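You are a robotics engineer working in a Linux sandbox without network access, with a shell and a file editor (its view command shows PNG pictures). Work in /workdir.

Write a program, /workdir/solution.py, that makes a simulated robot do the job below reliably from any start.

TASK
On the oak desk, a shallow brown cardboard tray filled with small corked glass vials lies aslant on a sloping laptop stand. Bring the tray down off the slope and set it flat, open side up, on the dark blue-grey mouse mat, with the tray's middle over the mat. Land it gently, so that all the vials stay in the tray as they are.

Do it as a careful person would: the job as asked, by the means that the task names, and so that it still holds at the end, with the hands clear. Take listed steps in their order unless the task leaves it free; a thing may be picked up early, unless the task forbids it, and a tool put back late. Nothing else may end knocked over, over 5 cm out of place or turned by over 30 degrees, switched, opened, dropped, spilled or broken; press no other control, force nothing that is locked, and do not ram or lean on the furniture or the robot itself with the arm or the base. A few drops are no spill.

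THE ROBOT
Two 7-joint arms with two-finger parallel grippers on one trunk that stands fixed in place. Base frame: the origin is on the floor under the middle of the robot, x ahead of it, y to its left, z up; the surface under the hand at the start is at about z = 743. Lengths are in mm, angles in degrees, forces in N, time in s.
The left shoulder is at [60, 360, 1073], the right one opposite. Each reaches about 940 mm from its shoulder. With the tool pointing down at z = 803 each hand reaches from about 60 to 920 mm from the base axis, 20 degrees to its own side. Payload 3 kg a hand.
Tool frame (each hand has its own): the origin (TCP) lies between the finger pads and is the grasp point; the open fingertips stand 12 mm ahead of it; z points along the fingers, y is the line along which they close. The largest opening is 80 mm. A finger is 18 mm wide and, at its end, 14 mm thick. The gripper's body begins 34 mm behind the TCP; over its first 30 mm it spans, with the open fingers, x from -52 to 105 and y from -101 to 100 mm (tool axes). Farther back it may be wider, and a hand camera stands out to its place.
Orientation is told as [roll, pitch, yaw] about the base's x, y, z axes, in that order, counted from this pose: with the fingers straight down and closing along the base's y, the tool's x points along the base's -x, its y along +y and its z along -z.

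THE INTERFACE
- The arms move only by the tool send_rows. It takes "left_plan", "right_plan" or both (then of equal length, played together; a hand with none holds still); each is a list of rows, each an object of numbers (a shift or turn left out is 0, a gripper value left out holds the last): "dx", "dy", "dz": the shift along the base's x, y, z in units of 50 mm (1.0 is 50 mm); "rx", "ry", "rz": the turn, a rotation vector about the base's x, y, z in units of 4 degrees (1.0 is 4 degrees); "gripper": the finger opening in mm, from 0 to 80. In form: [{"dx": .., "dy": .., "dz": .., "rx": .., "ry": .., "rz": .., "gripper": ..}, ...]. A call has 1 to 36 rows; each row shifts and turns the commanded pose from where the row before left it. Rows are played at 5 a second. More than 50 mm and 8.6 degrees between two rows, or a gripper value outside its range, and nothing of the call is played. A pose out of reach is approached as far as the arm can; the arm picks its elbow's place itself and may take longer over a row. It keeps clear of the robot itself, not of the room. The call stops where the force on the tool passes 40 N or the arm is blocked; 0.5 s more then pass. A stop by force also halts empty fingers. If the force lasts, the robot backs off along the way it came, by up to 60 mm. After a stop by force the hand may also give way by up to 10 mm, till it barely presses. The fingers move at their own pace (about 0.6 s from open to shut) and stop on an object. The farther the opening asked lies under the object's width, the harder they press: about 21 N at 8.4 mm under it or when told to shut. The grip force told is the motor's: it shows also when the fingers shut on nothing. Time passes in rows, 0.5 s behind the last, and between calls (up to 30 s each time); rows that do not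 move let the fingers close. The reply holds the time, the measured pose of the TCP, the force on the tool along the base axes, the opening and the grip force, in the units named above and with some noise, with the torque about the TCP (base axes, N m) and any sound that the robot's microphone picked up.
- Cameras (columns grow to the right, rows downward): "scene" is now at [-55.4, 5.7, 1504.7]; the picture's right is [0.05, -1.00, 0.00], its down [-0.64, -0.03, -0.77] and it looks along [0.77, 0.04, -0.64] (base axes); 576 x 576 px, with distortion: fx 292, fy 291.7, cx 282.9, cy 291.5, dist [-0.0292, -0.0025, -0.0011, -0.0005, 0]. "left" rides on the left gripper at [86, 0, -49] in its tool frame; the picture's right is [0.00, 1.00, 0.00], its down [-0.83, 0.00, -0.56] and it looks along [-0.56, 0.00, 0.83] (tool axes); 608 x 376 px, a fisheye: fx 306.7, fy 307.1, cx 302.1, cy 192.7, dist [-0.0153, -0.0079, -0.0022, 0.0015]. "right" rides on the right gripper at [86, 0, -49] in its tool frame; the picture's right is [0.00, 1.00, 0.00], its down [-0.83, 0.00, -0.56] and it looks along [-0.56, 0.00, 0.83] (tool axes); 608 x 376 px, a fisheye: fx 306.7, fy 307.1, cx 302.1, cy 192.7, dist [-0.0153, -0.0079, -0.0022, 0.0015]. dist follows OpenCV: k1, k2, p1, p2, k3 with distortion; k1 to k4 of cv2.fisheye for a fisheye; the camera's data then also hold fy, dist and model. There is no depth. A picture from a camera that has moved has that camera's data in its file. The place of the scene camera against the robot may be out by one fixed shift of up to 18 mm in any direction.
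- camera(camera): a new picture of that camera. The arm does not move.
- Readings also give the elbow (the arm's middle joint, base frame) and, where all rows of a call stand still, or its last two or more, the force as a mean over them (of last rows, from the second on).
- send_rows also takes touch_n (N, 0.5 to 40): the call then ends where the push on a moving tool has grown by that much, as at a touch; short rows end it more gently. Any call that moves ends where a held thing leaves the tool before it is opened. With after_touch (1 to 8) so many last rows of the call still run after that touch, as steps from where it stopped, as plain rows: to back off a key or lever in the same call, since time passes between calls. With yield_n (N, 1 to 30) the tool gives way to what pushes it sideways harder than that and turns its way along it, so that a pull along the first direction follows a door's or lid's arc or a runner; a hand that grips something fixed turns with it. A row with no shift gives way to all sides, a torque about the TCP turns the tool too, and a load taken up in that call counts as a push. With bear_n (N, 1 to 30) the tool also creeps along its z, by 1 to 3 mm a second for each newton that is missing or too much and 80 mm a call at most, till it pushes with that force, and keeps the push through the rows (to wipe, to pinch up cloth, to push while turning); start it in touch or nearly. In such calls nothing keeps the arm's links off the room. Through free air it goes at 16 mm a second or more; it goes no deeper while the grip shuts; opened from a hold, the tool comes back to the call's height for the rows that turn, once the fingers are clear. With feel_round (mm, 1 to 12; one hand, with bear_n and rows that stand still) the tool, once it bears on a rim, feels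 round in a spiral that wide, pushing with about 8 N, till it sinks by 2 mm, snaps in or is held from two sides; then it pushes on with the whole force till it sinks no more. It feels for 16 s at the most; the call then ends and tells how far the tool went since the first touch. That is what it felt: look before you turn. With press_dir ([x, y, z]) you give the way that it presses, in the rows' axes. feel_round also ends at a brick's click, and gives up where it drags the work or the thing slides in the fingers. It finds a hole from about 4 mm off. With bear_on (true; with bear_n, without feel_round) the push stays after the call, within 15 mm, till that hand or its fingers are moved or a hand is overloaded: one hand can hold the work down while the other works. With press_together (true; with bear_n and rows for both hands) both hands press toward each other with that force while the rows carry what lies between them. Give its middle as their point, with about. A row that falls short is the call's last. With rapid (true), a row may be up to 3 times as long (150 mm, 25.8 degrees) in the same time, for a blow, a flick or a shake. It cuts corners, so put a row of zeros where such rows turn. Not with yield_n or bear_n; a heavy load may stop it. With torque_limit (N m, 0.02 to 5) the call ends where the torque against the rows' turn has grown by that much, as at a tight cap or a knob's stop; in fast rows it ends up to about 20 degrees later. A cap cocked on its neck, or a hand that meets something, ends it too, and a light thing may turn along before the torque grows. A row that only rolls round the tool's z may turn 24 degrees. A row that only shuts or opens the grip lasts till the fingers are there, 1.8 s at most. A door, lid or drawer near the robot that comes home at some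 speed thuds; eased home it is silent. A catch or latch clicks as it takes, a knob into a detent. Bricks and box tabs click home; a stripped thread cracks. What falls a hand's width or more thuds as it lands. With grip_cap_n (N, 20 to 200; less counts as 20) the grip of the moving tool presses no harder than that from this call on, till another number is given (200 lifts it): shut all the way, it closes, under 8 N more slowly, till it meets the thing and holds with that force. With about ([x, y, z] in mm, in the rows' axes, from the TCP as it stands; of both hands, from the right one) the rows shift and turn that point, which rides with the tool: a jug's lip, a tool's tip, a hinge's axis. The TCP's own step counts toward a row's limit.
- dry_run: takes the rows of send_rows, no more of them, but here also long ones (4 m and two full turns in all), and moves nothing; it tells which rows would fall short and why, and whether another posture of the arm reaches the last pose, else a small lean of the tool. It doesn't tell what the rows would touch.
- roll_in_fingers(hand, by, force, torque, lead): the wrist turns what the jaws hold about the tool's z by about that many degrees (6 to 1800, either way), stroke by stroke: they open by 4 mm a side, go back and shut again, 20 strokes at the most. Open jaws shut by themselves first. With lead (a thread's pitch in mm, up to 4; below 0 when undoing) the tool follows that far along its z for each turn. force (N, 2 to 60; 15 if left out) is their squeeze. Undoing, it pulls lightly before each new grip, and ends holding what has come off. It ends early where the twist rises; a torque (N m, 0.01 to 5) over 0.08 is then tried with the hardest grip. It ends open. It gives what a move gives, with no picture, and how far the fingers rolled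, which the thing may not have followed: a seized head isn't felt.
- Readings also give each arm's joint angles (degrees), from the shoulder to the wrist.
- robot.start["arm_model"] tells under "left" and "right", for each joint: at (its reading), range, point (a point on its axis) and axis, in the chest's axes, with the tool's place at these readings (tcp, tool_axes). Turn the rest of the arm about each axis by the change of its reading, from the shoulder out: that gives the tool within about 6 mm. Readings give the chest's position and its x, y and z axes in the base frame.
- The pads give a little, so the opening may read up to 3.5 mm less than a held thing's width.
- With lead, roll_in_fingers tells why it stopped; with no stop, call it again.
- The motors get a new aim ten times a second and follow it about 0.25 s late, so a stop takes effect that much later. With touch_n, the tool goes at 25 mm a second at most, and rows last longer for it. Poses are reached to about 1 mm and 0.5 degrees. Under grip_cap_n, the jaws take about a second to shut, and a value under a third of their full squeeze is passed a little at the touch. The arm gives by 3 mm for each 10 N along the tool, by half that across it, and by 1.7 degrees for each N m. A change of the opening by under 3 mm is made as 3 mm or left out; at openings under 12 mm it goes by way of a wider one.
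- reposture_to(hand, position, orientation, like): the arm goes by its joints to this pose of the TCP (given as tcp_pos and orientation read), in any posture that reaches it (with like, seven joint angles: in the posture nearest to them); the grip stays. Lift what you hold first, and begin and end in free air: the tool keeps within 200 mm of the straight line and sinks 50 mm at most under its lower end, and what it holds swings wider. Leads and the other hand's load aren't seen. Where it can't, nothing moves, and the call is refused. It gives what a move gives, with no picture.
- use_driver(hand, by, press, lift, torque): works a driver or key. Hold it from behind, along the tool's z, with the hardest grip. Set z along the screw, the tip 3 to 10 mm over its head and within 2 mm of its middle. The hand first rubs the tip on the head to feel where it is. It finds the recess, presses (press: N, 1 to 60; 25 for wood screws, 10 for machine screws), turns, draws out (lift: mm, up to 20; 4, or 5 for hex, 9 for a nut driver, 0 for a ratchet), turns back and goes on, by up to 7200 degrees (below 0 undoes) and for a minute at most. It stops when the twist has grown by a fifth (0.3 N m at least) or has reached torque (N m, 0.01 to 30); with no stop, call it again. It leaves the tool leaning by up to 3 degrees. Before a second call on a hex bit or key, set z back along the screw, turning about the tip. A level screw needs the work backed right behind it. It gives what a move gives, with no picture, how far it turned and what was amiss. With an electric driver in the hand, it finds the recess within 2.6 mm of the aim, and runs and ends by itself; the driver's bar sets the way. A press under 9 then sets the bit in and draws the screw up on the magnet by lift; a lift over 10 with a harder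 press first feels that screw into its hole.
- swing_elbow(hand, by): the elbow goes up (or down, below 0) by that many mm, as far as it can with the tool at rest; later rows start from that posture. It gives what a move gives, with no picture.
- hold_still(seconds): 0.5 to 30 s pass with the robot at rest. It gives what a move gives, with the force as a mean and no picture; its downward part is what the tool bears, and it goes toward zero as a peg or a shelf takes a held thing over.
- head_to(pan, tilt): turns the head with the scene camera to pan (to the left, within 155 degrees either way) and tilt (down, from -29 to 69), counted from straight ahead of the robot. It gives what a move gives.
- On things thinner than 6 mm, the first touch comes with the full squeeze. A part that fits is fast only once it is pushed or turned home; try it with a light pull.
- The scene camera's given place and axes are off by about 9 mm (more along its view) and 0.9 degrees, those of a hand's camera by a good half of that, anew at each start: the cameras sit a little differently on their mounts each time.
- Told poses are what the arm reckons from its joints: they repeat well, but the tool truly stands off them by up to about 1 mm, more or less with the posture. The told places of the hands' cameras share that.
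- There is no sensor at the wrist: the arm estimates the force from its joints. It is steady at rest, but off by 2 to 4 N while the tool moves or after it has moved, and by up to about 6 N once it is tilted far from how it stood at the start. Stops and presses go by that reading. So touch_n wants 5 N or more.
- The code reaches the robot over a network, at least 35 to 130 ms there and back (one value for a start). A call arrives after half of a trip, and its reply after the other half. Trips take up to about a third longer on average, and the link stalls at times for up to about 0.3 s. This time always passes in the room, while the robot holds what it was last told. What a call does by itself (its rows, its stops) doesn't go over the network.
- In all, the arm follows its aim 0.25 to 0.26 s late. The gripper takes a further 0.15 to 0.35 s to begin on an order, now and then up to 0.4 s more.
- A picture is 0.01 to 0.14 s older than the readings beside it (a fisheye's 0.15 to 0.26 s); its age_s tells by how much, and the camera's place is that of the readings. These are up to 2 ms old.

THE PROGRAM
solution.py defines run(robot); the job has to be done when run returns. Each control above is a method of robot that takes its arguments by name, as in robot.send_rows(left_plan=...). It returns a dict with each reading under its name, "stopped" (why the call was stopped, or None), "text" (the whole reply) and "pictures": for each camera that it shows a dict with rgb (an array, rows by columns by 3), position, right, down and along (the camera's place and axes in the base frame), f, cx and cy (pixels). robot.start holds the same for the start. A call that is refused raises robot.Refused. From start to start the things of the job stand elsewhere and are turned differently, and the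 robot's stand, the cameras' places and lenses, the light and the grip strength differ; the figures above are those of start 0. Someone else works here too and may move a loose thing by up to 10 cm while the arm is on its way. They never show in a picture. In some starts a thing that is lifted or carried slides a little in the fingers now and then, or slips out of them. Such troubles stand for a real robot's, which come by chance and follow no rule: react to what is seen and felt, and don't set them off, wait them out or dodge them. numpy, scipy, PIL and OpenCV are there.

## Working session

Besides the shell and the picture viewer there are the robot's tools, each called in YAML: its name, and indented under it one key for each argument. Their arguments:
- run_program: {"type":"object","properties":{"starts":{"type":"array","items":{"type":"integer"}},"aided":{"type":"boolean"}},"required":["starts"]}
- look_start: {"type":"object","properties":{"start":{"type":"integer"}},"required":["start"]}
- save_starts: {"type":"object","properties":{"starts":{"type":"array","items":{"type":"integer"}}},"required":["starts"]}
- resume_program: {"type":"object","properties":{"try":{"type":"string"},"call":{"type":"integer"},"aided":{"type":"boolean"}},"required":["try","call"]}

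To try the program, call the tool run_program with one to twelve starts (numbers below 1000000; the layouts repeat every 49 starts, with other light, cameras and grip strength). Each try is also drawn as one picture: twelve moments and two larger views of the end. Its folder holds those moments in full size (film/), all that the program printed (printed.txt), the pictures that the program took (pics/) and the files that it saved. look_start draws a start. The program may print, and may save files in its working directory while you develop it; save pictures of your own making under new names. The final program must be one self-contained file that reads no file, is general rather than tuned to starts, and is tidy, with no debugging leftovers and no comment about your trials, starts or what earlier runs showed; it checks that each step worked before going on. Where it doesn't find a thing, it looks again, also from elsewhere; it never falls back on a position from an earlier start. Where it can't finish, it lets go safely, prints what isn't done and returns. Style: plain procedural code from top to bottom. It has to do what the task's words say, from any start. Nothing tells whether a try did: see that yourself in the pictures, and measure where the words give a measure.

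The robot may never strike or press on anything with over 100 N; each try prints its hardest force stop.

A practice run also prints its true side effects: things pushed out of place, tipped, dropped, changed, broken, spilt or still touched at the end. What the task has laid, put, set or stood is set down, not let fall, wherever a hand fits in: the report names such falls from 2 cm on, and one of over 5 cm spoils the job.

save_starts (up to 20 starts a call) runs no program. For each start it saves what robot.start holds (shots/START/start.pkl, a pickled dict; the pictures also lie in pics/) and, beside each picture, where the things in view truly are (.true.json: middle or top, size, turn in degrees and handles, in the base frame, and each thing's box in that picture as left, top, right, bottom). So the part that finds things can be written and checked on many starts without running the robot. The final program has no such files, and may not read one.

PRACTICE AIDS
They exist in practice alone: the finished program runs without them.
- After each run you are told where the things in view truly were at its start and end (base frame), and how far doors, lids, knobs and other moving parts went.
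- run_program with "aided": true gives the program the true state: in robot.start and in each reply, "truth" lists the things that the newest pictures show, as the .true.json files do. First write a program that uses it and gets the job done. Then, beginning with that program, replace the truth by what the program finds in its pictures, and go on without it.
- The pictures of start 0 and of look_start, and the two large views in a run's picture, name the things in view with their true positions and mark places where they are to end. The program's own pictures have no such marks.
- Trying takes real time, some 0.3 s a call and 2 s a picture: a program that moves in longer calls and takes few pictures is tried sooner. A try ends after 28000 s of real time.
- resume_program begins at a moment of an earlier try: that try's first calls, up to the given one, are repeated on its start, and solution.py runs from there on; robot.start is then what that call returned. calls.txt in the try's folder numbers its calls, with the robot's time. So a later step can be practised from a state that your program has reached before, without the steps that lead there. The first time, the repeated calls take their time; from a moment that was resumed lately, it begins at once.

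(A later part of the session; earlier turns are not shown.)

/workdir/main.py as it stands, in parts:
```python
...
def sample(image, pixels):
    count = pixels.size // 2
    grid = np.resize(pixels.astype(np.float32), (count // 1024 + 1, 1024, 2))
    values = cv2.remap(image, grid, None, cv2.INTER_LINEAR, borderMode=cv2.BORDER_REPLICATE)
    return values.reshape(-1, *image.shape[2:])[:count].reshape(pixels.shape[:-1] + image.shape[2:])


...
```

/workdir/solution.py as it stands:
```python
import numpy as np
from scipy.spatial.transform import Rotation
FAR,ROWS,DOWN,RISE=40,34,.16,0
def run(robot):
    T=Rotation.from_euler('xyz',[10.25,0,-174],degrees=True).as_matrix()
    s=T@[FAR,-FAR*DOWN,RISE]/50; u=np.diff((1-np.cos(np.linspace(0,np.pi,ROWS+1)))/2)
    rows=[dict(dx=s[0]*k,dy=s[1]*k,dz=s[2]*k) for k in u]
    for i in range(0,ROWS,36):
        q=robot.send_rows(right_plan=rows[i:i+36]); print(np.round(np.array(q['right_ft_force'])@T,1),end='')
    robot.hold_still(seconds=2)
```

```bash
cd /workdir && cp main.py solution.py && python -m py_compile solution.py && awk 'length>120' solution.py; sed -n '/^def set_fingers/,/^def take(/p;/^def feel_down/,/^def bring_to_mat/p' solution.py
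```

```text
def set_fingers(robot, hand, opening, force=20):
    now.update(robot.send_rows(**{hand + '_plan': [{'gripper': opening}]}, grip_cap_n=force))


def pinch(robot, hand):
    """Ease both fingers up to the wall, so as not to jolt the vials; only then squeeze."""
    for _ in range(4):
        set_fingers(robot, hand, 8.5)
        set_fingers(robot, hand, 4)
        if now[hand + '_opening'] < 4.5:
            break
    set_fingers(robot, hand, 0)
    set_fingers(robot, hand, 0, force=50)


def take(robot, hand, grips, doubt):
def feel_down(robot, most):
    """Lower each holding hand in small steps until the tray bears it; the wrists tilt along with the tray."""
    free = {hand: now[hand + '_ft_force'][2] for hand in holding}
    axes = tray_pose(world['x'])[1]
    apart = (tool_pose('right')[0] - tool_pose('left')[0]) @ axes[:, 1]
    for _ in range(int(most / 1.5)):
        borne = {hand: now[hand + '_ft_force'][2] - free[hand] for hand in holding}
        if min(borne.values()) >= 6:
            return
        drops = {hand: 1.5 * (force < 6) - .7 * (force > 10) for hand, force in borne.items()}
        tilt = np.degrees((drops['left'] - drops['right']) / apart) if len(drops) == 2 else 0
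        poses = {hand: tool_pose(hand) for hand in holding}
        play(robot, {hand: [(tcp, tool), (tcp - UP * drops[hand], turn(axes[:, 0] * tilt) @ tool)]
                     for hand, (tcp, tool) in poses.items()})
    raise Trouble('the tray did not touch down')


def bring_to_mat(robot, stuck):
```

run_program:
  starts: [502,503,504,505,506,507,508,509,517,523,526,531]

```text
start 502: the program ran to its end; ended at 119 s after 61 calls; force stops 0; side effects: none; picture: runs/037_start502/film.png
truly, at the start (base frame, mm): cardboard tray middle [924.0, -251.0, 856.0], turned -174.0 degrees; mouse mat middle [552.0, -261.0, 746.0], turned -41.0 degrees; desk lamp shade middle [548.0, -702.0, 1059.0], turned to -0.0 degrees (shut -10.0, open 45.0); desk lamp upper arm middle [452.0, -732.0, 1115.0], turned to -0.0 degrees (shut -30.0, open 40.0); corked vial middle [819.0, -153.0, 831.0], turned -179.0 degrees; desk lamp lower arm middle [454.0, -732.0, 930.0], turned to -0.0 degrees (shut -30.0, open 20.0); corked vial middle [804.0, -241.0, 859.0], turned -175.0 degrees; corked vial middle [866.0, -149.0, 831.0], turned -179.0 degrees; desk lamp switch middle [479.0, -673.0, 782.0], turned to -0.0 degrees (shut 0.0, open 50.0); corked vial middle [811.0, -327.0, 875.0], turned -166.0 degrees
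truly, at the end (base frame, mm): cardboard tray middle [553.0, -263.0, 768.0], turned -174.0 degrees; mouse mat middle [552.0, -261.0, 746.0], turned -41.0 degrees; desk lamp upper arm middle [452.0, -732.0, 1115.0], turned to -0.0 degrees (shut -30.0, open 40.0); desk lamp shade middle [548.0, -702.0, 1059.0], turned to -0.0 degrees (shut -10.0, open 45.0)
truly, parts that move: desk lamp shade turns from -10 (shut) to 45 (open) degrees: -0 at the start, -0 to -0 on the way, -0 at the end; desk lamp upper arm turns from -30 (shut) to 40 (open) degrees: -0 at the start, -0 to -0 on the way, -0 at the end; desk lamp lower arm turns from -30 (shut) to 20 (open) degrees: -0 at the start, -0 to -0 on the way, -0 at the end; desk lamp switch turns from 0 (shut) to 50 (open) degrees: -0 at the start, -0 to -0 on the way, -0 at the end
The tray lies flat on the mouse mat.

start 503: the program ran to its end; ended at 117 s after 65 calls; force stops 0; side effects: none; picture: runs/037_start503/film.png
truly, at the start (base frame, mm): cardboard tray middle [774.0, 175.0, 854.0], turned -141.0 degrees; mouse mat middle [512.0, -121.0, 745.0], turned 53.0 degrees; desk lamp shade middle [708.0, -409.0, 1058.0], turned to -0.0 degrees (shut -10.0, open 45.0); desk lamp upper arm middle [644.0, -486.0, 1114.0], turned to -0.0 degrees (shut -30.0, open 40.0); desk lamp lower arm middle [646.0, -485.0, 929.0], turned to -0.0 degrees (shut -30.0, open 20.0); wide monitor power button middle [787.0, -318.0, 860.0], slid to -0.0 (shut 0.0, open 3.0); corked vial middle [634.0, 208.0, 829.0], turned -145.0 degrees; corked vial middle [669.0, 235.0, 829.0], turned -146.0 degrees; corked vial middle [706.0, 259.0, 830.0], turned -145.0 degrees; corked vial middle [681.0,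 181.0, 838.0], turned -135.0 degrees; desk lamp switch middle [634.0, -422.0, 781.0], turned to -0.0 degrees (shut 0.0, open 50.0); corked vial middle [739.0, 286.0, 830.0], turned -145.0 degrees; corked vial middle [648.0, 153.0, 838.0], turned -136.0 degrees; corked vial middle [740.0, 183.0, 857.0], turned -143.0 degrees; corked vial middle [770.0, 316.0, 829.0], turned -143.0 degrees; corked vial middle [776.0, 206.0, 858.0], turned -140.0 degrees
truly, at the end (base frame, mm): cardboard tray middle [515.0, -120.0, 767.0], turned -141.0 degrees; mouse mat middle [512.0, -121.0, 745.0], turned 53.0 degrees; desk lamp upper arm middle [644.0, -486.0, 1114.0], turned to -0.0 degrees (shut -30.0, open 40.0); desk lamp shade middle [708.0, -409.0, 1058.0], turned to -0.0 degrees (shut -10.0, open 45.0)
truly, parts that move: desk lamp shade turns from -10 (shut) to 45 (open) degrees: -0 at the start, -0 to -0 on the way, -0 at the end; desk lamp upper arm turns from -30 (shut) to 40 (open) degrees: -0 at the start, -0 to -0 on the way, -0 at the end; desk lamp lower arm turns from -30 (shut) to 20 (open) degrees: -0 at the start, -0 to -0 on the way, -0 at the end; wide monitor power button slides from 0 (shut) to 3 (open) mm: -0 at the start, -0 to -0 on the way, -0 at the end; desk lamp switch turns from 0 (shut) to 50 (open) degrees: -0 at the start, -0 to -0 on the way, -0 at the end
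The tray lies flat on the mouse mat.

start 504: the program ran to its end; ended at 114 s after 61 calls; force stops 0; side effects: none; picture: runs/037_start504/film.png
truly, at the start (base frame, mm): cardboard tray middle [960.0, -293.0, 849.0], turned -175.0 degrees; mouse mat middle [545.0, -293.0, 740.0], turned 114.0 degrees; desk lamp shade middle [575.0, -738.0, 1053.0], turned to -0.0 degrees (shut -10.0, open 45.0); desk lamp upper arm middle [478.0, -765.0, 1108.0], turned to -0.0 degrees (shut -30.0, open 40.0); corked vial middle [865.0, -223.0, 843.0], turned -177.0 degrees; desk lamp lower arm middle [481.0, -765.0, 923.0], turned to -0.0 degrees (shut -30.0, open 20.0); corked vial middle [907.0, -220.0, 843.0], turned -177.0 degrees; corked vial middle [852.0, -279.0, 853.0], turned -175.0 degrees; desk lamp switch middle [506.0, -707.0, 776.0], turned to -0.0 degrees (shut 0.0, open 50.0); corked vial middle [949.0, -216.0, 843.0], turned -177.0 degrees; corked vial middle [894.0, -276.0, 853.0], turned -175.0 degrees; corked vial middle [839.0, -344.0, 852.0], turned -140.0 degrees; wide monitor power button middle [692.0, -707.0, 854.0], slid to -0.0 (shut 0.0, open 3.0)
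truly, at the end (base frame, mm): cardboard tray middle [545.0, -294.0, 762.0], turned -176.0 degrees; mouse mat middle [545.0, -293.0, 740.0], turned 114.0 degrees; desk lamp upper arm middle [478.0, -765.0, 1108.0], turned to -0.0 degrees (shut -30.0, open 40.0)
truly, parts that move: desk lamp shade turns from -10 (shut) to 45 (open) degrees: -0 at the start, -0 to -0 on the way, -0 at the end; desk lamp upper arm turns from -30 (shut) to 40 (open) degrees: -0 at the start, -0 to -0 on the way, -0 at the end; desk lamp lower arm turns from -30 (shut) to 20 (open) degrees: -0 at the start, -0 to -0 on the way, -0 at the end; desk lamp switch turns from 0 (shut) to 50 (open) degrees: -0 at the start, -0 to -0 on the way, -0 at the end; wide monitor power button slides from 0 (shut) to 3 (open) mm: -0 at the start, -0 to -0 on the way, -0 at the end
The tray lies flat on the mouse mat.

start 505: the program ran to its end; ended at 136 s after 74 calls; force stops 0; side effects: none; picture: runs/037_start505/film.png
truly, at the start (base frame, mm): cardboard tray middle [874.0, 375.0, 857.0], turned -136.0 degrees; mouse mat middle [637.0, 144.0, 748.0], turned -117.0 degrees; corked vial middle [756.0, 365.0, 851.0], turned -138.0 degrees; corked vial middle [781.0, 314.0, 861.0], turned -136.0 degrees
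truly, at the end (base frame, mm): cardboard tray middle [636.0, 144.0, 770.0], turned -135.0 degrees; mouse mat middle [637.0, 144.0, 748.0], turned -117.0 degrees
truly, parts that move: desk lamp shade turns from -10 (shut) to 45 (open) degrees: -0 at the start, -0 to -0 on the way, -0 at the end; desk lamp lower arm turns from -30 (shut) to 20 (open) degrees: -0 at the start, -0 to -0 on the way, -0 at the end
The tray lies flat on the mouse mat.

start 506: the program ran to its end; ended at 120 s after 63 calls; force stops 0; side effects: none; picture: runs/037_start506/film.png
truly, at the start (base frame, mm): cardboard tray middle [759.0, 241.0, 858.0], turned -134.0 degrees; mouse mat middle [474.0, -32.0, 750.0], turned -147.0 degrees; desk lamp shade middle [769.0, -346.0, 1063.0], turned to -0.0 degrees (shut -10.0, open 45.0); corked vial middle [668.0, 256.0, 850.0], turned -134.0 degrees; corked vial middle [637.0, 222.0, 850.0], turned -133.0 degrees; corked vial middle [701.0, 289.0, 850.0], turned -134.0 degrees; desk lamp upper arm middle [715.0, -431.0, 1118.0], turned to -0.0 degrees (shut -30.0, open 40.0); corked vial middle [695.0, 205.0, 860.0], turned -134.0 degrees; corked vial middle [663.0, 171.0, 860.0], turned -134.0 degrees; corked vial middle [727.0, 239.0, 860.0], turned -134.0 degrees; corked vial middle [733.0, 323.0, 850.0], turned -134.0 degrees; corked vial middle [759.0, 273.0, 860.0], turned -134.0 degrees; corked vial middle [765.0, 357.0, 850.0], turned -134.0 degrees; corked vial middle [744.0, 184.0, 869.0], turned -134.0 degrees; corked vial middle [712.0, 150.0, 869.0], turned -134.0 degrees; corked vial middle [776.0, 218.0, 869.0], turned -134.0 degrees
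truly, at the end (base frame, mm): cardboard tray middle [475.0, -32.0, 771.0], turned -134.0 degrees; desk lamp upper arm middle [715.0, -431.0, 1118.0], turned to -0.0 degrees (shut -30.0, open 40.0)
truly, parts that move: desk lamp shade turns from -10 (shut) to 45 (open) degrees: -0 at the start, -0 to -0 on the way, -0 at the end; desk lamp upper arm turns from -30 (shut) to 40 (open) degrees: -0 at the start, -0 to -0 on the way, -0 at the end
The tray lies flat on the mouse mat.

start 507: the program ran to its end; ended at 149 s after 78 calls; force stops 0; side effects: none; picture: runs/037_start507/film.png
truly, at the start (base frame, mm): cardboard tray middle [889.0, 330.0, 848.0], turned -138.0 degrees; mouse mat middle [637.0, -16.0, 740.0], turned -62.0 degrees; desk lamp shade middle [855.0, -257.0, 1053.0], turned to -0.0 degrees (shut -10.0, open 45.0); desk lamp lower arm middle [797.0, -336.0, 924.0], turned to -0.0 degrees (shut -30.0, open 20.0); desk lamp switch middle [782.0, -274.0, 776.0], turned to -0.0 degrees (shut 0.0, open 50.0); wide monitor power button middle [929.0, -162.0, 855.0], slid to -0.0 (shut 0.0, open 3.0); corked vial middle [738.0, 346.0, 824.0], turned -136.0 degrees; desk lamp middle [820.0, -316.0, 764.0], turned -138.0 degrees; corked vial middle [767.0, 303.0, 833.0], turned -145.0 degrees; corked vial middle [773.0, 387.0, 823.0], turned -143.0 degrees; inkjet printer power button middle [659.0, -481.0, 804.0], slid to -0.0 (shut 0.0, open 3.0); corked vial middle [804.0, 335.0, 834.0], turned -161.0 degrees; corked vial middle [843.0, 204.0, 869.0], turned -126.0 degrees; corked vial middle [823.0, 360.0, 833.0], turned -121.0 degrees; corked vial middle [815.0, 419.0, 824.0], turned -142.0 degrees; corked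 vial middle [836.0, 245.0, 862.0], turned -138.0 degrees
truly, at the end (base frame, mm): cardboard tray middle [636.0, -17.0, 761.0], turned -136.0 degrees; mouse mat middle [637.0, -16.0, 740.0], turned -62.0 degrees
truly, parts that move: desk lamp shade turns from -10 (shut) to 45 (open) degrees: -0 at the start, -0 to -0 on the way, -0 at the end; desk lamp lower arm turns from -30 (shut) to 20 (open) degrees: -0 at the start, -0 to -0 on the way, -0 at the end; desk lamp switch turns from 0 (shut) to 50 (open) degrees: -0 at the start, -0 to -0 on the way, -0 at the end; wide monitor power button slides from 0 (shut) to 3 (open) mm: -0 at the start, -0 to -0 on the way, -0 at the end; inkjet printer power button slides from 0 (shut) to 3 (open) mm: -0 at the start, -0 to -0 on the way, -0 at the end
The tray lies flat on the mouse mat.

start 508: the program ran to its end; ended at 146 s after 80 calls; force stops 0; side effects: none; picture: runs/037_start508/film.png
truly, at the start (base frame, mm): cardboard tray middle [720.0, 310.0, 849.0], turned -129.0 degrees; mouse mat middle [455.0, 3.0, 740.0], turned 152.0 degrees; corked vial middle [632.0, 320.0, 843.0], turned -132.0 degrees; corked vial middle [604.0, 286.0, 843.0], turned -132.0 degrees; corked vial middle [660.0, 353.0, 843.0], turned -132.0 degrees; corked vial middle [687.0, 387.0, 843.0], turned -132.0 degrees; corked vial middle [662.0, 272.0, 852.0], turned -129.0 degrees; corked vial middle [714.0, 421.0, 843.0], turned -132.0 degrees; corked vial middle [690.0, 306.0, 852.0], turned -129.0 degrees; corked vial middle [635.0, 239.0, 852.0], turned -129.0 degrees; corked vial middle [717.0, 340.0, 852.0], turned -129.0 degrees; corked vial middle [714.0, 483.0, 824.0], turned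 -133.0 degrees; corked vial middle [745.0, 373.0, 853.0], turned -129.0 degrees; corked vial middle [711.0, 255.0, 861.0], turned -129.0 degrees; corked vial middle [684.0, 222.0, 861.0], turned -129.0 degrees; corked vial middle [738.0, 289.0, 861.0], turned -129.0 degrees
truly, at the end (base frame, mm): cardboard tray middle [456.0, 3.0, 762.0], turned -138.0 degrees; mouse mat middle [455.0, 3.0, 740.0], turned 152.0 degrees; desk lamp upper arm middle [729.0, -364.0, 1108.0], turned to -0.0 degrees (shut -30.0, open 40.0)
truly, parts that move: desk lamp upper arm turns from -30 (shut) to 40 (open) degrees: -0 at the start, -0 to -0 on the way, -0 at the end
The tray lies flat on the mouse mat.

start 509: the program ran to its end; ended at 128 s after 64 calls; force stops 0; side effects: none; picture: runs/037_start509/film.png
truly, at the start (base frame, mm): cardboard tray middle [756.0, 125.0, 861.0], turned -142.0 degrees; mouse mat middle [412.0, -101.0, 753.0], turned 9.0 degrees; desk lamp shade middle [682.0, -458.0, 1066.0], turned to -0.0 degrees (shut -10.0, open 45.0); corked vial middle [636.0, 123.0, 856.0], turned -142.0 degrees; corked vial middle [671.0, 151.0, 856.0], turned -142.0 degrees; wide monitor power button middle [762.0, -368.0, 868.0], slid to -0.0 (shut 0.0, open 3.0); corked vial middle [707.0, 179.0, 856.0], turned -142.0 degrees; corked vial middle [654.0, 70.0, 865.0], turned -142.0 degrees; corked vial middle [690.0, 98.0, 865.0], turned -142.0 degrees; desk lamp upper arm middle [617.0, -535.0, 1122.0], turned to -0.0 degrees (shut -30.0, open 40.0); corked vial middle [743.0, 207.0, 856.0], turned -142.0 degrees; corked vial middle [725.0, 126.0, 865.0], turned -142.0 degrees; corked vial middle [706.0, 1.0, 881.0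], turned -135.0 degrees; corked vial middle [738.0, 1.0, 873.0], turned -146.0 degrees; corked vial middle [697.0, 44.0, 874.0], turned -142.0 degrees; corked vial middle [761.0, 155.0, 865.0], turned -142.0 degrees
truly, at the end (base frame, mm): cardboard tray middle [436.0, -93.0, 774.0], turned -137.0 degrees; mouse mat middle [412.0, -100.0, 753.0], turned 9.0 degrees; desk lamp upper arm middle [617.0, -535.0, 1122.0], turned to -0.0 degrees (shut -30.0, open 40.0); desk lamp shade middle [682.0, -458.0, 1066.0], turned to -0.0 degrees (shut -10.0, open 45.0)
truly, parts that move: desk lamp shade turns from -10 (shut) to 45 (open) degrees: -0 at the start, -0 to -0 on the way, -0 at the end; wide monitor power button slides from 0 (shut) to 3 (open) mm: -0 at the start, -0 to -0 on the way, -0 at the end; desk lamp upper arm turns from -30 (shut) to 40 (open) degrees: -0 at the start, -0 to -0 on the way, -0 at the end
The tray lies flat on the mouse mat.

start 517: the program ran to its end; ended at 117 s after 65 calls; force stops 0; side effects: none; picture: runs/037_start517/film.png
truly, at the start (base frame, mm): cardboard tray middle [737.0, 229.0, 853.0], turned -133.0 degrees; mouse mat middle [477.0, -2.0, 743.0], turned -129.0 degrees; desk lamp shade middle [751.0, -359.0, 1056.0], turned to -0.0 degrees (shut -10.0, open 45.0); corked vial middle [617.0, 208.0, 846.0], turned -136.0 degrees; corked vial middle [623.0, 259.0, 828.0], turned -129.0 degrees; corked vial middle [659.0, 300.0, 828.0], turned -137.0 degrees; corked vial middle [642.0, 158.0, 856.0], turned -133.0 degrees; corked vial middle [689.0, 248.0, 851.0], turned -141.0 degrees; corked vial middle [674.0, 192.0, 856.0], turned -133.0 degrees; corked vial middle [690.0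, 334.0, 827.0], turned -137.0 degrees; desk lamp upper arm middle [699.0, -444.0, 1112.0], turned to -0.0 degrees (shut -30.0, open 40.0); corked vial middle [708.0, 204.0, 846.0], turned -159.0 degrees; corked vial middle [737.0, 259.0, 856.0], turned -133.0 degrees; corked vial middle [690.0, 139.0, 864.0], turned -133.0 degrees; corked vial middle [677.0, 107.0, 854.0], turned -108.0 degrees; wide monitor power button middle [817.0, -258.0, 858.0], slid to -0.0 (shut 0.0, open 3.0)
truly, at the end (base frame, mm): cardboard tray middle [476.0, -4.0, 765.0], turned -133.0 degrees; desk lamp upper arm middle [699.0, -444.0, 1112.0], turned to -0.0 degrees (shut -30.0, open 40.0)
truly, parts that move: desk lamp shade turns from -10 (shut) to 45 (open) degrees: -0 at the start, -0 to -0 on the way, -0 at the end; desk lamp upper arm turns from -30 (shut) to 40 (open) degrees: -0 at the start, -0 to -0 on the way, -0 at the end; wide monitor power button slides from 0 (shut) to 3 (open) mm: -0 at the start, -0 to -0 on the way, -0 at the end
The tray lies flat on the mouse mat.

start 523: the program ran to its end; ended at 119 s after 60 calls; force stops 0; side effects: none; picture: runs/037_start523/film.png
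truly, at the start (base frame, mm): cardboard tray middle [842.0, -357.0, 865.0], turned -180.0 degrees; mouse mat middle [434.0, -325.0, 756.0], turned 79.0 degrees; desk lamp shade middle [425.0, -771.0, 1069.0], turned to -0.0 degrees (shut -10.0, open 45.0); desk lamp lower arm middle [329.0, -792.0, 940.0], turned to -0.0 degrees (shut -30.0, open 20.0); corked vial middle [752.0, -271.0, 856.0], turned -179.0 degrees; desk lamp switch middle [359.0, -735.0, 792.0], turned to -0.0 degrees (shut 0.0, open 50.0); wide monitor power button middle [544.0, -750.0, 871.0], slid to -0.0 (shut 0.0, open 3.0); corked vial middle [795.0, -276.0, 857.0], turned -178.0 degrees; corked vial middle [768.0, -306.0, 851.0], turned -158.0 degrees; corked vial middle [837.0, -275.0, 857.0], turned 179.0 degrees; corked vial middle [737.0, -335.0, 868.0], turned -180.0 degrees; corked vial middle [736.0, -431.0, 885.0], turned -178.0 degrees; corked vial middle [754.0, -459.0, 878.0], turned 173.0 degrees; corked vial middle [878.0, -275.0, 857.0], turned 180.0 degrees; desk lamp middle [359.0, -792.0, 780.0], turned -180.0 degrees; corked vial middle [824.0, -327.0, 866.0], turned 176.0 degrees
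truly, at the end (base frame, mm): cardboard tray middle [432.0, -326.0, 778.0], turned -150.0 degrees; mouse mat middle [434.0, -325.0, 756.0], turned 79.0 degrees; desk lamp upper arm middle [327.0, -792.0, 1125.0], turned to -0.0 degrees (shut -30.0, open 40.0); desk lamp shade middle [425.0, -771.0, 1069.0], turned to -0.0 degrees (shut -10.0, open 45.0)
truly, parts that move: desk lamp shade turns from -10 (shut) to 45 (open) degrees: -0 at the start, -0 to -0 on the way, -0 at the end; desk lamp lower arm turns from -30 (shut) to 20 (open) degrees: -0 at the start, -0 to -0 on the way, -0 at the end; desk lamp switch turns from 0 (shut) to 50 (open) degrees: -0 at the start, -0 to -0 on the way, -0 at the end; wide monitor power button slides from 0 (shut) to 3 (open) mm: -0 at the start, -0 to -0 on the way, -0 at the end; desk lamp upper arm turns from -30 (shut) to 40 (open) degrees: -0 at the start, -0 to -0 on the way, -0 at the end
The tray lies flat on the mouse mat.

start 526: the program ran to its end; ended at 121 s after 64 calls; force stops 0; side effects: none; picture: runs/037_start526/film.png
truly, at the start (base frame, mm): cardboard tray middle [955.0, -239.0, 848.0], turned -173.0 degrees; mouse mat middle [587.0, -338.0, 740.0], turned 38.0 degrees; desk lamp upper arm middle [492.0, -729.0, 1108.0], turned to -0.0 degrees (shut -30.0, open 40.0); desk lamp shade middle [587.0, -698.0, 1053.0], turned to -0.0 degrees (shut -10.0, open 45.0); desk lamp lower arm middle [494.0, -729.0, 923.0], turned to -0.0 degrees (shut -30.0, open 20.0); desk lamp switch middle [517.0, -669.0, 776.0], turned to -0.0 degrees (shut 0.0, open 50.0); wide monitor power button middle [703.0, -663.0, 854.0], slid to -0.0 (shut 0.0, open 3.0); desk lamp middle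 [524.0, -725.0, 763.0], turned -173.0 degrees; inkjet printer power button middle [298.0, -767.0, 803.0], slid to -0.0 (shut 0.0, open 3.0)
truly, at the end (base frame, mm): cardboard tray middle [588.0, -340.0, 761.0], turned -173.0 degrees; mouse mat middle [587.0, -338.0, 740.0], turned 38.0 degrees; desk lamp upper arm middle [492.0, -729.0, 1108.0], turned to -0.0 degrees (shut -30.0, open 40.0); desk lamp shade middle [587.0, -698.0, 1053.0], turned to -0.0 degrees (shut -10.0, open 45.0)
truly, parts that move: desk lamp upper arm turns from -30 (shut) to 40 (open) degrees: -0 at the start, -0 to -0 on the way, -0 at the end; desk lamp shade turns from -10 (shut) to 45 (open) degrees: -0 at the start, -0 to -0 on the way, -0 at the end; desk lamp lower arm turns from -30 (shut) to 20 (open) degrees: -0 at the start, -0 to -0 on the way, -0 at the end; desk lamp switch turns from 0 (shut) to 50 (open) degrees: -0 at the start, -0 to -0 on the way, -0 at the end; wide monitor power button slides from 0 (shut) to 3 (open) mm: -0 at the start, -0 to -0 on the way, -0 at the end; inkjet printer power button slides from 0 (shut) to 3 (open) mm: -0 at the start, -0 to -0 on the way, -0 at the end
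The tray lies flat on the mouse mat.

start 531: the program ran to its end; ended at 131 s after 71 calls; force stops 0; side effects: none; picture: runs/037_start531/film.png
truly, at the start (base frame, mm): cardboard tray middle [906.0, 405.0, 849.0], turned -135.0 degrees; mouse mat middle [684.0, 135.0, 740.0], turned -78.0 degrees; corked vial middle [765.0, 410.0, 825.0], turned -139.0 degrees; corked vial middle [807.0, 337.0, 852.0], turned -135.0 degrees; corked vial middle [819.0, 418.0, 843.0], turned -135.0 degrees; corked vial middle [840.0, 370.0, 852.0], turned -135.0 degrees; corked vial middle [858.0, 425.0, 847.0], turned -149.0 degrees; corked vial middle [854.0, 316.0, 861.0], turned -135.0 degrees; corked vial middle [839.0, 482.0, 825.0], turned -155.0 degrees; corked vial middle [874.0, 381.0, 842.0], turned -162.0 degrees; corked vial middle [871.0, 272.0, 868.0], turned -136.0 degrees; corked vial middle [861.0, 515.0, 824.0], turned -139.0 degrees; corked vial middle [893.0, 456.0, 848.0], turned -153.0 degrees; corked vial middle [893.0, 337.0, 850.0], turned -164.0 degrees; desk lamp upper arm middle [848.0, -266.0, 1108.0], turned to -0.0 degrees (shut -30.0, open 40.0); corked vial middle [907.0, 415.0, 842.0], turned -161.0 degrees
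truly, at the end (base frame, mm): cardboard tray middle [684.0, 135.0, 762.0], turned -135.0 degrees; mouse mat middle [684.0, 135.0, 740.0], turned -78.0 degrees
truly, parts that move: desk lamp upper arm turns from -30 (shut) to 40 (open) degrees: -0 at the start, -0 to -0 on the way, -0 at the end; desk lamp lower arm turns from -30 (shut) to 20 (open) degrees: -0 at the start, -0 to -0 on the way, -0 at the end
The tray lies flat on the mouse mat.
```

```bash
cd /workdir; python -c "
import random
r=random.sample(range(1000,1000000),9); print(r,[n%49 for n in r])"; cmp main.py solution.py && echo same
```

```text
[844709, 531926, 583460, 15059, 980149, 249942, 703251, 127943, 473638] [47, 31, 17, 16, 2, 42, 3, 4, 4]
same
```

run_program:
  starts: [533,536,538,844709,531926,583460,15059,980149,249942,703251,127943,473638]

```text
start 533: the program ran to its end; ended at 122 s after 64 calls; force stops 0; side effects: none; picture: runs/038_start533/film.png
truly, at the start (base frame, mm): cardboard tray middle [714.0, 278.0, 861.0], turned -129.0 degrees; mouse mat middle [412.0, -15.0, 753.0], turned 74.0 degrees; corked vial middle [613.0, 311.0, 839.0], turned -150.0 degrees; corked vial middle [600.0, 250.0, 856.0], turned -131.0 degrees; corked vial middle [640.0, 350.0, 838.0], turned -154.0 degrees; corked vial middle [661.0, 379.0, 837.0], turned -138.0 degrees; corked vial middle [655.0, 239.0, 865.0], turned -130.0 degrees; corked vial middle [627.0, 204.0, 865.0], turned -129.0 degrees; corked vial middle [684.0, 273.0, 865.0], turned -129.0 degrees; corked vial middle [694.0, 420.0, 837.0], turned -151.0 degrees; corked vial middle [712.0, 308.0, 865.0], turned -129.0 degrees; desk lamp shade middle [767.0, -308.0, 1065.0], turned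 to -0.0 degrees (shut -10.0, open 45.0); corked vial middle [739.0, 344.0, 864.0], turned -130.0 degrees; corked vial middle [675.0, 188.0, 873.0], turned -129.0 degrees; corked vial middle [703.0, 223.0, 873.0], turned -129.0 degrees; corked vial middle [722.0, 449.0, 838.0], turned -144.0 degrees
truly, at the end (base frame, mm): cardboard tray middle [428.0, -13.0, 774.0], turned -139.0 degrees; mouse mat middle [412.0, -15.0, 753.0], turned 74.0 degrees; desk lamp upper arm middle [720.0, -397.0, 1121.0], turned to -0.0 degrees (shut -30.0, open 40.0)
truly, parts that move: desk lamp shade turns from -10 (shut) to 45 (open) degrees: -0 at the start, -0 to -0 on the way, -0 at the end; desk lamp upper arm turns from -30 (shut) to 40 (open) degrees: -0 at the start, -0 to -0 on the way, -0 at the end
The tray lies flat on the mouse mat.

start 536: the program ran to its end; ended at 147 s after 78 calls; force stops 0; side effects: none; picture: runs/038_start536/film.png
truly, at the start (base frame, mm): cardboard tray middle [929.0, 362.0, 864.0], turned -137.0 degrees; mouse mat middle [683.0, 54.0, 755.0], turned 110.0 degrees; corked vial middle [785.0, 378.0, 839.0], turned -133.0 degrees; corked vial middle [824.0, 338.0, 849.0], turned -163.0 degrees; corked vial middle [824.0, 412.0, 839.0], turned -141.0 degrees; corked vial middle [856.0, 366.0, 849.0], turned -163.0 degrees
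truly, at the end (base frame, mm): cardboard tray middle [683.0, 52.0, 777.0], turned -137.0 degrees; mouse mat middle [683.0, 54.0, 755.0], turned 110.0 degrees
truly, parts that move: desk lamp lower arm turns from -30 (shut) to 20 (open) degrees: -0 at the start, -0 to -0 on the way, -0 at the end; inkjet printer power button slides from 0 (shut) to 3 (open) mm: -0 at the start, -0 to -0 on the way, -0 at the end; desk lamp switch turns from 0 (shut) to 50 (open) degrees: -0 at the start, -0 to -0 on the way, -0 at the end
The tray lies flat on the mouse mat.

start 538: the program ran to its end; ended at 115 s after 62 calls; force stops 0; side effects: none; picture: runs/038_start538/film.png
truly, at the start (base frame, mm): cardboard tray middle [819.0, 160.0, 858.0], turned -142.0 degrees; mouse mat middle [545.0, -138.0, 749.0], turned -124.0 degrees; corked vial middle [671.0, 207.0, 829.0], turned -142.0 degrees; desk lamp shade middle [743.0, -424.0, 1061.0], turned to -0.0 degrees (shut -10.0, open 45.0); corked vial middle [691.0, 130.0, 842.0], turned -114.0 degrees; corked vial middle [707.0, 231.0, 829.0], turned -136.0 degrees; corked vial middle [729.0, 166.0, 841.0], turned -120.0 degrees; corked vial middle [730.0, 100.0, 850.0], turned -112.0 degrees; corked vial middle [749.0, 249.0, 831.0], turned -143.0 degrees; corked vial middle [765.0, 189.0, 841.0], turned -124.0 degrees; corked vial middle [771.0, 136.0, 850.0], turned -128.0 degrees; wide monitor power button middle [824.0, -334.0, 863.0], slid to -0.0 (shut 0.0, open 3.0); corked vial middle [770.0, 282.0, 829.0], turned -151.0 degrees; corked vial middle [798.0, 212.0, 842.0], turned -137.0 degrees; corked vial middle [746.0, 50.0, 859.0], turned -101.0 degrees; desk lamp upper arm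 middle [678.0, -500.0, 1117.0], turned to -0.0 degrees (shut -30.0, open 40.0)
truly, at the end (base frame, mm): cardboard tray middle [547.0, -138.0, 771.0], turned -142.0 degrees; mouse mat middle [545.0, -138.0, 749.0], turned -124.0 degrees; desk lamp upper arm middle [678.0, -500.0, 1117.0], turned to -0.0 degrees (shut -30.0, open 40.0)
truly, parts that move: desk lamp shade turns from -10 (shut) to 45 (open) degrees: -0 at the start, -0 to -0 on the way, -0 at the end; wide monitor power button slides from 0 (shut) to 3 (open) mm: -0 at the start, -0 to -0 on the way, -0 at the end; desk lamp upper arm turns from -30 (shut) to 40 (open) degrees: -0 at the start, -0 to -0 on the way, -0 at the end; desk lamp switch turns from 0 (shut) to 50 (open) degrees: -0 at the start, -0 to -0 on the way, -0 at the end
The tray lies flat on the mouse mat.

start 844709: the program ran to its end; ended at 121 s after 62 calls; force stops 0; side effects: none; picture: runs/038_start844709/film.png
truly, at the start (base frame, mm): cardboard tray middle [920.0, -231.0, 851.0], turned -173.0 degrees; mouse mat middle [595.0, -288.0, 740.0], turned 92.0 degrees; desk lamp shade middle [551.0, -689.0, 1053.0], turned to -0.0 degrees (shut -10.0, open 45.0); desk lamp upper arm middle [456.0, -720.0, 1109.0], turned to -0.0 degrees (shut -30.0, open 40.0); desk lamp lower arm middle [459.0, -720.0, 924.0], turned to -0.0 degrees (shut -30.0, open 20.0); desk lamp switch middle [482.0, -661.0, 777.0], turned to -0.0 degrees (shut 0.0, open 50.0); wide monitor power button middle [667.0, -654.0, 855.0], slid to -0.0 (shut 0.0, open 3.0); corked vial middle [824.0, -166.0, 845.0], turned -174.0 degrees; desk lamp middle [488.0, -717.0, 764.0], turned -173.0 degrees; corked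 vial middle [813.0, -221.0, 854.0], turned -173.0 degrees; inkjet printer power button middle [262.0, -758.0, 804.0], slid to -0.0 (shut 0.0, open 3.0); corked vial middle [865.0, -161.0, 845.0], turned -174.0 degrees
truly, at the end (base frame, mm): cardboard tray middle [596.0, -290.0, 763.0], turned -174.0 degrees; mouse mat middle [595.0, -288.0, 740.0], turned 92.0 degrees; desk lamp upper arm middle [456.0, -720.0, 1109.0], turned to -0.0 degrees (shut -30.0, open 40.0); desk lamp shade middle [551.0, -689.0, 1053.0], turned to -0.0 degrees (shut -10.0, open 45.0)
truly, parts that move: desk lamp shade turns from -10 (shut) to 45 (open) degrees: -0 at the start, -0 to -0 on the way, -0 at the end; desk lamp upper arm turns from -30 (shut) to 40 (open) degrees: -0 at the start, -0 to -0 on the way, -0 at the end; desk lamp lower arm turns from -30 (shut) to 20 (open) degrees: -0 at the start, -0 to -0 on the way, -0 at the end; desk lamp switch turns from 0 (shut) to 50 (open) degrees: -0 at the start, -0 to -0 on the way, -0 at the end; wide monitor power button slides from 0 (shut) to 3 (open) mm: -0 at the start, -0 to -0 on the way, -0 at the end; inkjet printer power button slides from 0 (shut) to 3 (open) mm: -0 at the start, -0 to -0 on the way, -0 at the end
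The tray lies flat on the mouse mat.

start 531926: the program ran to its end; ended at 145 s after 80 calls; force stops 0; side effects: none; picture: runs/038_start531926/film.png
truly, at the start (base frame, mm): cardboard tray middle [885.0, 318.0, 858.0], turned -139.0 degrees; mouse mat middle [645.0, 77.0, 748.0], turned -133.0 degrees; desk lamp shade middle [841.0, -268.0, 1061.0], turned to -0.0 degrees (shut -10.0, open 45.0); desk lamp upper arm middle [780.0, -348.0, 1117.0], turned to -0.0 degrees (shut -30.0, open 40.0); desk lamp lower arm middle [782.0, -346.0, 932.0], turned to -0.0 degrees (shut -30.0, open 20.0); desk lamp switch middle [768.0, -284.0, 784.0], turned to -0.0 degrees (shut 0.0, open 50.0); wide monitor power button middle [917.0, -174.0, 863.0], slid to -0.0 (shut 0.0, open 3.0); corked vial middle [770.0, 314.0, 851.0], turned -141.0 degrees; desk lamp middle [805.0, -327.0, 772.0], turned -139.0 degrees; corked vial middle [802.0, 341.0, 851.0], turned -141.0 degrees; corked vial middle [791.0, 264.0, 861.0], turned -139.0 degrees; inkjet printer power button middle [641.0, -489.0, 812.0], slid to -0.0 (shut 0.0, open 3.0); corked vial middle [834.0, 369.0, 851.0], turned -141.0 degrees; corked vial middle [823.0, 292.0, 861.0], turned -139.0 degrees; corked vial middle [847.0, 199.0, 876.0], turned -129.0 degrees; corked vial middle [855.0, 319.0, 861.0], turned -139.0 degrees
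truly, at the end (base frame, mm): cardboard tray middle [647.0, 77.0, 771.0], turned -138.0 degrees
truly, parts that move: desk lamp shade turns from -10 (shut) to 45 (open) degrees: -0 at the start, -0 to -0 on the way, -0 at the end; desk lamp upper arm turns from -30 (shut) to 40 (open) degrees: -0 at the start, -0 to -0 on the way, -0 at the end; desk lamp lower arm turns from -30 (shut) to 20 (open) degrees: -0 at the start, -0 to -0 on the way, -0 at the end; desk lamp switch turns from 0 (shut) to 50 (open) degrees: -0 at the start, -0 to -0 on the way, -0 at the end; wide monitor power button slides from 0 (shut) to 3 (open) mm: -0 at the start, -0 to -0 on the way, -0 at the end; inkjet printer power button slides from 0 (shut) to 3 (open) mm: -0 at the start, -0 to -0 on the way, -0 at the end
The tray lies flat on the mouse mat.

start 583460: the program ran to its end; ended at 152 s after 78 calls; force stops 0; side effects: none; picture: runs/038_start583460/film.png
truly, at the start (base frame, mm): cardboard tray middle [889.0, 330.0, 848.0], turned -138.0 degrees; mouse mat middle [637.0, -16.0, 740.0], turned -62.0 degrees; corked vial middle [738.0, 346.0, 824.0], turned -136.0 degrees; corked vial middle [767.0, 303.0, 833.0], turned -145.0 degrees; corked vial middle [773.0, 387.0, 823.0], turned -143.0 degrees; corked vial middle [804.0, 335.0, 834.0], turned -161.0 degrees; corked vial middle [823.0, 360.0, 833.0], turned -121.0 degrees; corked vial middle [815.0, 419.0, 824.0], turned -142.0 degrees; corked vial middle [836.0, 245.0, 862.0], turned -138.0 degrees; corked vial middle [843.0, 204.0, 869.0], turned -126.0 degrees; corked vial middle [870.0, 276.0, 862.0], turned -138.0 degrees; corked vial middle [870.0, 412.0, 844.0], turned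 -139.0 degrees; corked vial middle [873.0, 247.0, 866.0], turned -132.0 degrees; corked vial middle [892.0, 360.0, 854.0], turned -138.0 degrees; corked vial middle [904.0, 307.0, 862.0], turned -138.0 degrees; corked vial middle [907.0, 282.0, 866.0], turned -133.0 degrees
truly, at the end (base frame, mm): cardboard tray middle [640.0, -16.0, 761.0], turned -137.0 degrees; mouse mat middle [637.0, -16.0, 740.0], turned -62.0 degrees
truly, parts that move: desk lamp switch turns from 0 (shut) to 50 (open) degrees: -0 at the start, -0 to -0 on the way, -0 at the end; desk lamp lower arm turns from -30 (shut) to 20 (open) degrees: -0 at the start, -0 to -0 on the way, -0 at the end; inkjet printer power button slides from 0 (shut) to 3 (open) mm: -0 at the start, -0 to -0 on the way, -0 at the end
The tray lies flat on the mouse mat.

start 15059: the program ran to its end; ended at 134 s after 71 calls; force stops 0; side effects: none; picture: runs/038_start15059/film.png
truly, at the start (base frame, mm): cardboard tray middle [759.0, 242.0, 858.0], turned -134.0 degrees; mouse mat middle [474.0, -32.0, 750.0], turned -147.0 degrees; corked vial middle [637.0, 222.0, 850.0], turned -133.0 degrees; corked vial middle [668.0, 256.0, 850.0], turned -134.0 degrees; corked vial middle [663.0, 171.0, 860.0], turned -134.0 degrees; corked vial middle [701.0, 289.0, 850.0], turned -134.0 degrees; corked vial middle [695.0, 205.0, 860.0], turned -134.0 degrees; corked vial middle [731.0, 105.0, 877.0], turned -134.0 degrees; desk lamp shade middle [769.0, -346.0, 1063.0], turned to -0.0 degrees (shut -10.0, open 45.0); corked vial middle [727.0, 239.0, 860.0], turned -134.0 degrees; corked vial middle [733.0, 323.0, 850.0], turned -134.0 degrees; corked vial middle [712.0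, 150.0, 869.0], turned -134.0 degrees; corked vial middle [764.0, 107.0, 871.0], turned -137.0 degrees; corked vial middle [744.0, 184.0, 869.0], turned -134.0 degrees; corked vial middle [759.0, 273.0, 860.0], turned -134.0 degrees; corked vial middle [761.0, 142.0, 876.0], turned -131.0 degrees
truly, at the end (base frame, mm): cardboard tray middle [473.0, -36.0, 771.0], turned -133.0 degrees; desk lamp upper arm middle [715.0, -431.0, 1118.0], turned to -0.0 degrees (shut -30.0, open 40.0)
truly, parts that move: desk lamp shade turns from -10 (shut) to 45 (open) degrees: -0 at the start, -0 to -0 on the way, -0 at the end; desk lamp upper arm turns from -30 (shut) to 40 (open) degrees: -0 at the start, -0 to -0 on the way, -0 at the end
The tray lies flat on the mouse mat.

start 980149: the program ran to its end; ended at 132 s after 71 calls; force stops 0; side effects: none; picture: runs/038_start980149/film.png
truly, at the start (base frame, mm): cardboard tray middle [716.0, 287.0, 850.0], turned -129.0 degrees; mouse mat middle [481.0, 5.0, 741.0], turned -66.0 degrees; corked vial middle [627.0, 291.0, 845.0], turned -129.0 degrees; corked vial middle [658.0, 328.0, 845.0], turned -129.0 degrees; corked vial middle [595.0, 256.0, 844.0], turned -130.0 degrees; corked vial middle [666.0, 302.0, 849.0], turned -148.0 degrees; corked vial middle [659.0, 393.0, 824.0], turned -136.0 degrees; corked vial middle [654.0, 244.0, 854.0], turned -129.0 degrees; corked vial middle [697.0, 354.0, 834.0], turned -159.0 degrees; corked vial middle [624.0, 207.0, 854.0], turned -129.0 degrees; corked vial middle [666.0, 157.0, 852.0], turned -105.0 degrees; corked vial middle [668.0, 450.0, 819.0], turned -139.0 degrees; corked vial middle [687.0, 257.0, 844.0], turned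 -158.0 degrees; corked vial middle [715.0, 300.0, 843.0], turned -158.0 degrees; corked vial middle [733.0, 395.0, 834.0], turned -174.0 degrees; corked vial middle [743.0, 336.0, 843.0], turned -151.0 degrees
truly, at the end (base frame, mm): cardboard tray middle [483.0, 4.0, 763.0], turned -129.0 degrees; mouse mat middle [481.0, 5.0, 741.0], turned -66.0 degrees; desk lamp upper arm middle [724.0, -388.0, 1109.0], turned to -0.0 degrees (shut -30.0, open 40.0)
truly, parts that move: desk lamp upper arm turns from -30 (shut) to 40 (open) degrees: -0 at the start, -0 to -0 on the way, -0 at the end
The tray lies flat on the mouse mat.

start 249942: the program ran to its end; ended at 150 s after 79 calls; force stops 0; side effects: none; picture: runs/038_start249942/film.png
truly, at the start (base frame, mm): cardboard tray middle [861.0, 348.0, 857.0], turned -135.0 degrees; mouse mat middle [665.0, 54.0, 748.0], turned -108.0 degrees; desk lamp shade middle [855.0, -240.0, 1061.0], turned to -0.0 degrees (shut -10.0, open 45.0); desk lamp upper arm middle [800.0, -324.0, 1116.0], turned to -0.0 degrees (shut -30.0, open 40.0); desk lamp lower arm middle [801.0, -322.0, 931.0], turned to -0.0 degrees (shut -30.0, open 20.0); desk lamp switch middle [783.0, -261.0, 784.0], turned to -0.0 degrees (shut 0.0, open 50.0); wide monitor power button middle [925.0, -141.0, 862.0], slid to -0.0 (shut 0.0, open 3.0); desk lamp middle [823.0, -301.0, 771.0], turned -135.0 degrees; right writing slide middle [710.0, -4.0, 670.0], slid to 0.0 (shut 0.0, open 380.0); inkjet printer power button middle [670.0, -474.0, 811.0], slid to -0.0 (shut 0.0, open 3.0); inkjet printer print button middle [705.0, -509.0, 811.0], slid to -0.0 (shut 0.0, open 3.0); corked vial middle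 [826.0, 209.0, 877.0], turned -134.0 degrees
truly, at the end (base frame, mm): cardboard tray middle [651.0, 53.0, 770.0], turned -134.0 degrees
truly, parts that move: desk lamp shade turns from -10 (shut) to 45 (open) degrees: -0 at the start, -0 to -0 on the way, -0 at the end; desk lamp upper arm turns from -30 (shut) to 40 (open) degrees: -0 at the start, -0 to -0 on the way, -0 at the end; desk lamp lower arm turns from -30 (shut) to 20 (open) degrees: -0 at the start, -0 to -0 on the way, -0 at the end; desk lamp switch turns from 0 (shut) to 50 (open) degrees: -0 at the start, -0 to -0 on the way, -0 at the end; wide monitor power button slides from 0 (shut) to 3 (open) mm: -0 at the start, -0 to -0 on the way, -0 at the end; right writing slide slides from 0 (shut) to 380 (open) mm: 0 at the start, 0 to 0 on the way, 0 at the end; inkjet printer power button slides from 0 (shut) to 3 (open) mm: -0 at the start, -0 to -0 on the way, -0 at the end; inkjet printer print button slides from 0 (shut) to 3 (open) mm: -0 at the start, -0 to -0 on the way, -0 at the end
The tray lies flat on the mouse mat.

start 703251: the program ran to its end; ended at 148 s after 81 calls; force stops 0; side effects: none; picture: runs/038_start703251/film.png
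truly, at the start (base frame, mm): cardboard tray middle [888.0, 381.0, 861.0], turned -136.0 degrees; mouse mat middle [621.0, 179.0, 752.0], turned -145.0 degrees; corked vial middle [764.0, 368.0, 853.0], turned -136.0 degrees; desk lamp shade middle [871.0, -207.0, 1064.0], turned to -0.0 degrees (shut -10.0, open 45.0); desk lamp upper arm middle [814.0, -289.0, 1120.0], turned to -0.0 degrees (shut -30.0, open 40.0); corked vial middle [797.0, 401.0, 853.0], turned -136.0 degrees; corked vial middle [788.0, 315.0, 863.0], turned -136.0 degrees; corked vial middle [831.0, 433.0, 853.0], turned -137.0 degrees; corked vial middle [822.0, 348.0, 863.0], turned -136.0 degrees; desk lamp lower arm middle [816.0, -287.0, 935.0], turned to -0.0 degrees (shut -30.0, open 20.0); corked vial middle [855.0, 382.0, 863.0], turned -137.0 degrees; corked vial middle [837.0, 291.0, 872.0], turned -136.0 degrees; corked vial middle [866.0, 465.0, 853.0], turned -137.0 degrees; corked vial middle [871.0, 324.0, 872.0], turned -136.0 degrees; corked vial middle [889.0, 414.0, 863.0], turned -137.0 degrees; desk lamp switch middle [799.0, -226.0, 788.0], turned to -0.0 degrees (shut 0.0, open 50.0)
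truly, at the end (base frame, mm): cardboard tray middle [614.0, 172.0, 774.0], turned -135.0 degrees
truly, parts that move: desk lamp shade turns from -10 (shut) to 45 (open) degrees: -0 at the start, -0 to -0 on the way, -0 at the end; desk lamp upper arm turns from -30 (shut) to 40 (open) degrees: -0 at the start, -0 to -0 on the way, -0 at the end; desk lamp lower arm turns from -30 (shut) to 20 (open) degrees: -0 at the start, -0 to -0 on the way, -0 at the end; desk lamp switch turns from 0 (shut) to 50 (open) degrees: -0 at the start, -0 to -0 on the way, -0 at the end
The tray lies flat on the mouse mat.

start 127943: the program ran to its end; ended at 132 s after 73 calls; force stops 0; side effects: none; picture: runs/038_start127943/film.png
truly, at the start (base frame, mm): cardboard tray middle [814.0, 193.0, 858.0], turned -141.0 degrees; mouse mat middle [499.0, -36.0, 749.0], turned 171.0 degrees; desk lamp shade middle [751.0, -391.0, 1062.0], turned to -0.0 degrees (shut -10.0, open 45.0); corked vial middle [774.0, 76.0, 876.0], turned -135.0 degrees; corked vial middle [703.0, 191.0, 852.0], turned -140.0 degrees; corked vial middle [806.0, 74.0, 869.0], turned -153.0 degrees; corked vial middle [724.0, 236.0, 848.0], turned -136.0 degrees; wide monitor power button middle [830.0, -300.0, 864.0], slid to -0.0 (shut 0.0, open 3.0); corked vial middle [763.0, 117.0, 869.0], turned -141.0 degrees; desk lamp upper arm middle [688.0, -469.0, 1118.0], turned to -0.0 degrees (shut -30.0, open 40.0); corked vial middle [720.0, 143.0, 861.0], turned -141.0 degrees; corked vial middle [798.0, 118.0, 873.0], turned -147.0 degrees; corked vial middle [742.0, 203.0, 844.0], turned -162.0 degrees; desk lamp lower arm middle [690.0, -467.0, 933.0], turned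 to -0.0 degrees (shut -30.0, open 20.0); corked vial middle [767.0, 244.0, 852.0], turned -140.0 degrees; corked vial middle [838.0, 102.0, 869.0], turned -153.0 degrees
truly, at the end (base frame, mm): cardboard tray middle [499.0, -36.0, 771.0], turned -140.0 degrees; mouse mat middle [499.0, -35.0, 749.0], turned 171.0 degrees; desk lamp upper arm middle [688.0, -469.0, 1118.0], turned to -0.0 degrees (shut -30.0, open 40.0)
truly, parts that move: desk lamp shade turns from -10 (shut) to 45 (open) degrees: -0 at the start, -0 to -0 on the way, -0 at the end; wide monitor power button slides from 0 (shut) to 3 (open) mm: -0 at the start, -0 to -0 on the way, -0 at the end; desk lamp upper arm turns from -30 (shut) to 40 (open) degrees: -0 at the start, -0 to -0 on the way, -0 at the end; desk lamp lower arm turns from -30 (shut) to 20 (open) degrees: -0 at the start, -0 to -0 on the way, -0 at the end
The tray lies flat on the mouse mat.

start 473638: the program ran to its end; ended at 141 s after 78 calls; force stops 0; side effects: none; picture: runs/038_start473638/film.png
truly, at the start (base frame, mm): cardboard tray middle [814.0, 193.0, 858.0], turned -141.0 degrees; mouse mat middle [499.0, -36.0, 749.0], turned 171.0 degrees; corked vial middle [724.0, 236.0, 848.0], turned -136.0 degrees; corked vial middle [703.0, 191.0, 852.0], turned -140.0 degrees; desk lamp shade middle [751.0, -391.0, 1062.0], turned to -0.0 degrees (shut -10.0, open 45.0); corked vial middle [742.0, 203.0, 844.0], turned -162.0 degrees; corked vial middle [767.0, 244.0, 852.0], turned -140.0 degrees; corked vial middle [720.0, 143.0, 861.0], turned -141.0 degrees; desk lamp lower arm middle [690.0, -467.0, 933.0], turned to -0.0 degrees (shut -30.0, open 20.0); desk lamp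 upper arm middle [688.0, -469.0, 1118.0], turned to -0.0 degrees (shut -30.0, open 40.0); desk lamp switch middle [677.0, -405.0, 785.0], turned to -0.0 degrees (shut 0.0, open 50.0); corked vial middle [800.0, 270.0, 852.0], turned -140.0 degrees; corked vial middle [785.0, 195.0, 861.0], turned -141.0 degrees; wide monitor power button middle [830.0, -300.0, 864.0], slid to -0.0 (shut 0.0, open 3.0); corked vial middle [774.0, 76.0, 876.0], turned -135.0 degrees; corked vial middle [763.0, 117.0, 869.0], turned -141.0 degrees
truly, at the end (base frame, mm): cardboard tray middle [500.0, -36.0, 771.0], turned -139.0 degrees; mouse mat middle [499.0, -36.0, 749.0], turned 171.0 degrees; desk lamp upper arm middle [688.0, -469.0, 1118.0], turned to -0.0 degrees (shut -30.0, open 40.0)
truly, parts that move: desk lamp shade turns from -10 (shut) to 45 (open) degrees: -0 at the start, -0 to -0 on the way, -0 at the end; desk lamp lower arm turns from -30 (shut) to 20 (open) degrees: -0 at the start, -0 to -0 on the way, -0 at the end; desk lamp upper arm turns from -30 (shut) to 40 (open) degrees: -0 at the start, -0 to -0 on the way, -0 at the end; desk lamp switch turns from 0 (shut) to 50 (open) degrees: -0 at the start, -0 to -0 on the way, -0 at the end; wide monitor power button slides from 0 (shut) to 3 (open) mm: -0 at the start, -0 to -0 on the way, -0 at the end
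The tray lies flat on the mouse mat.
```

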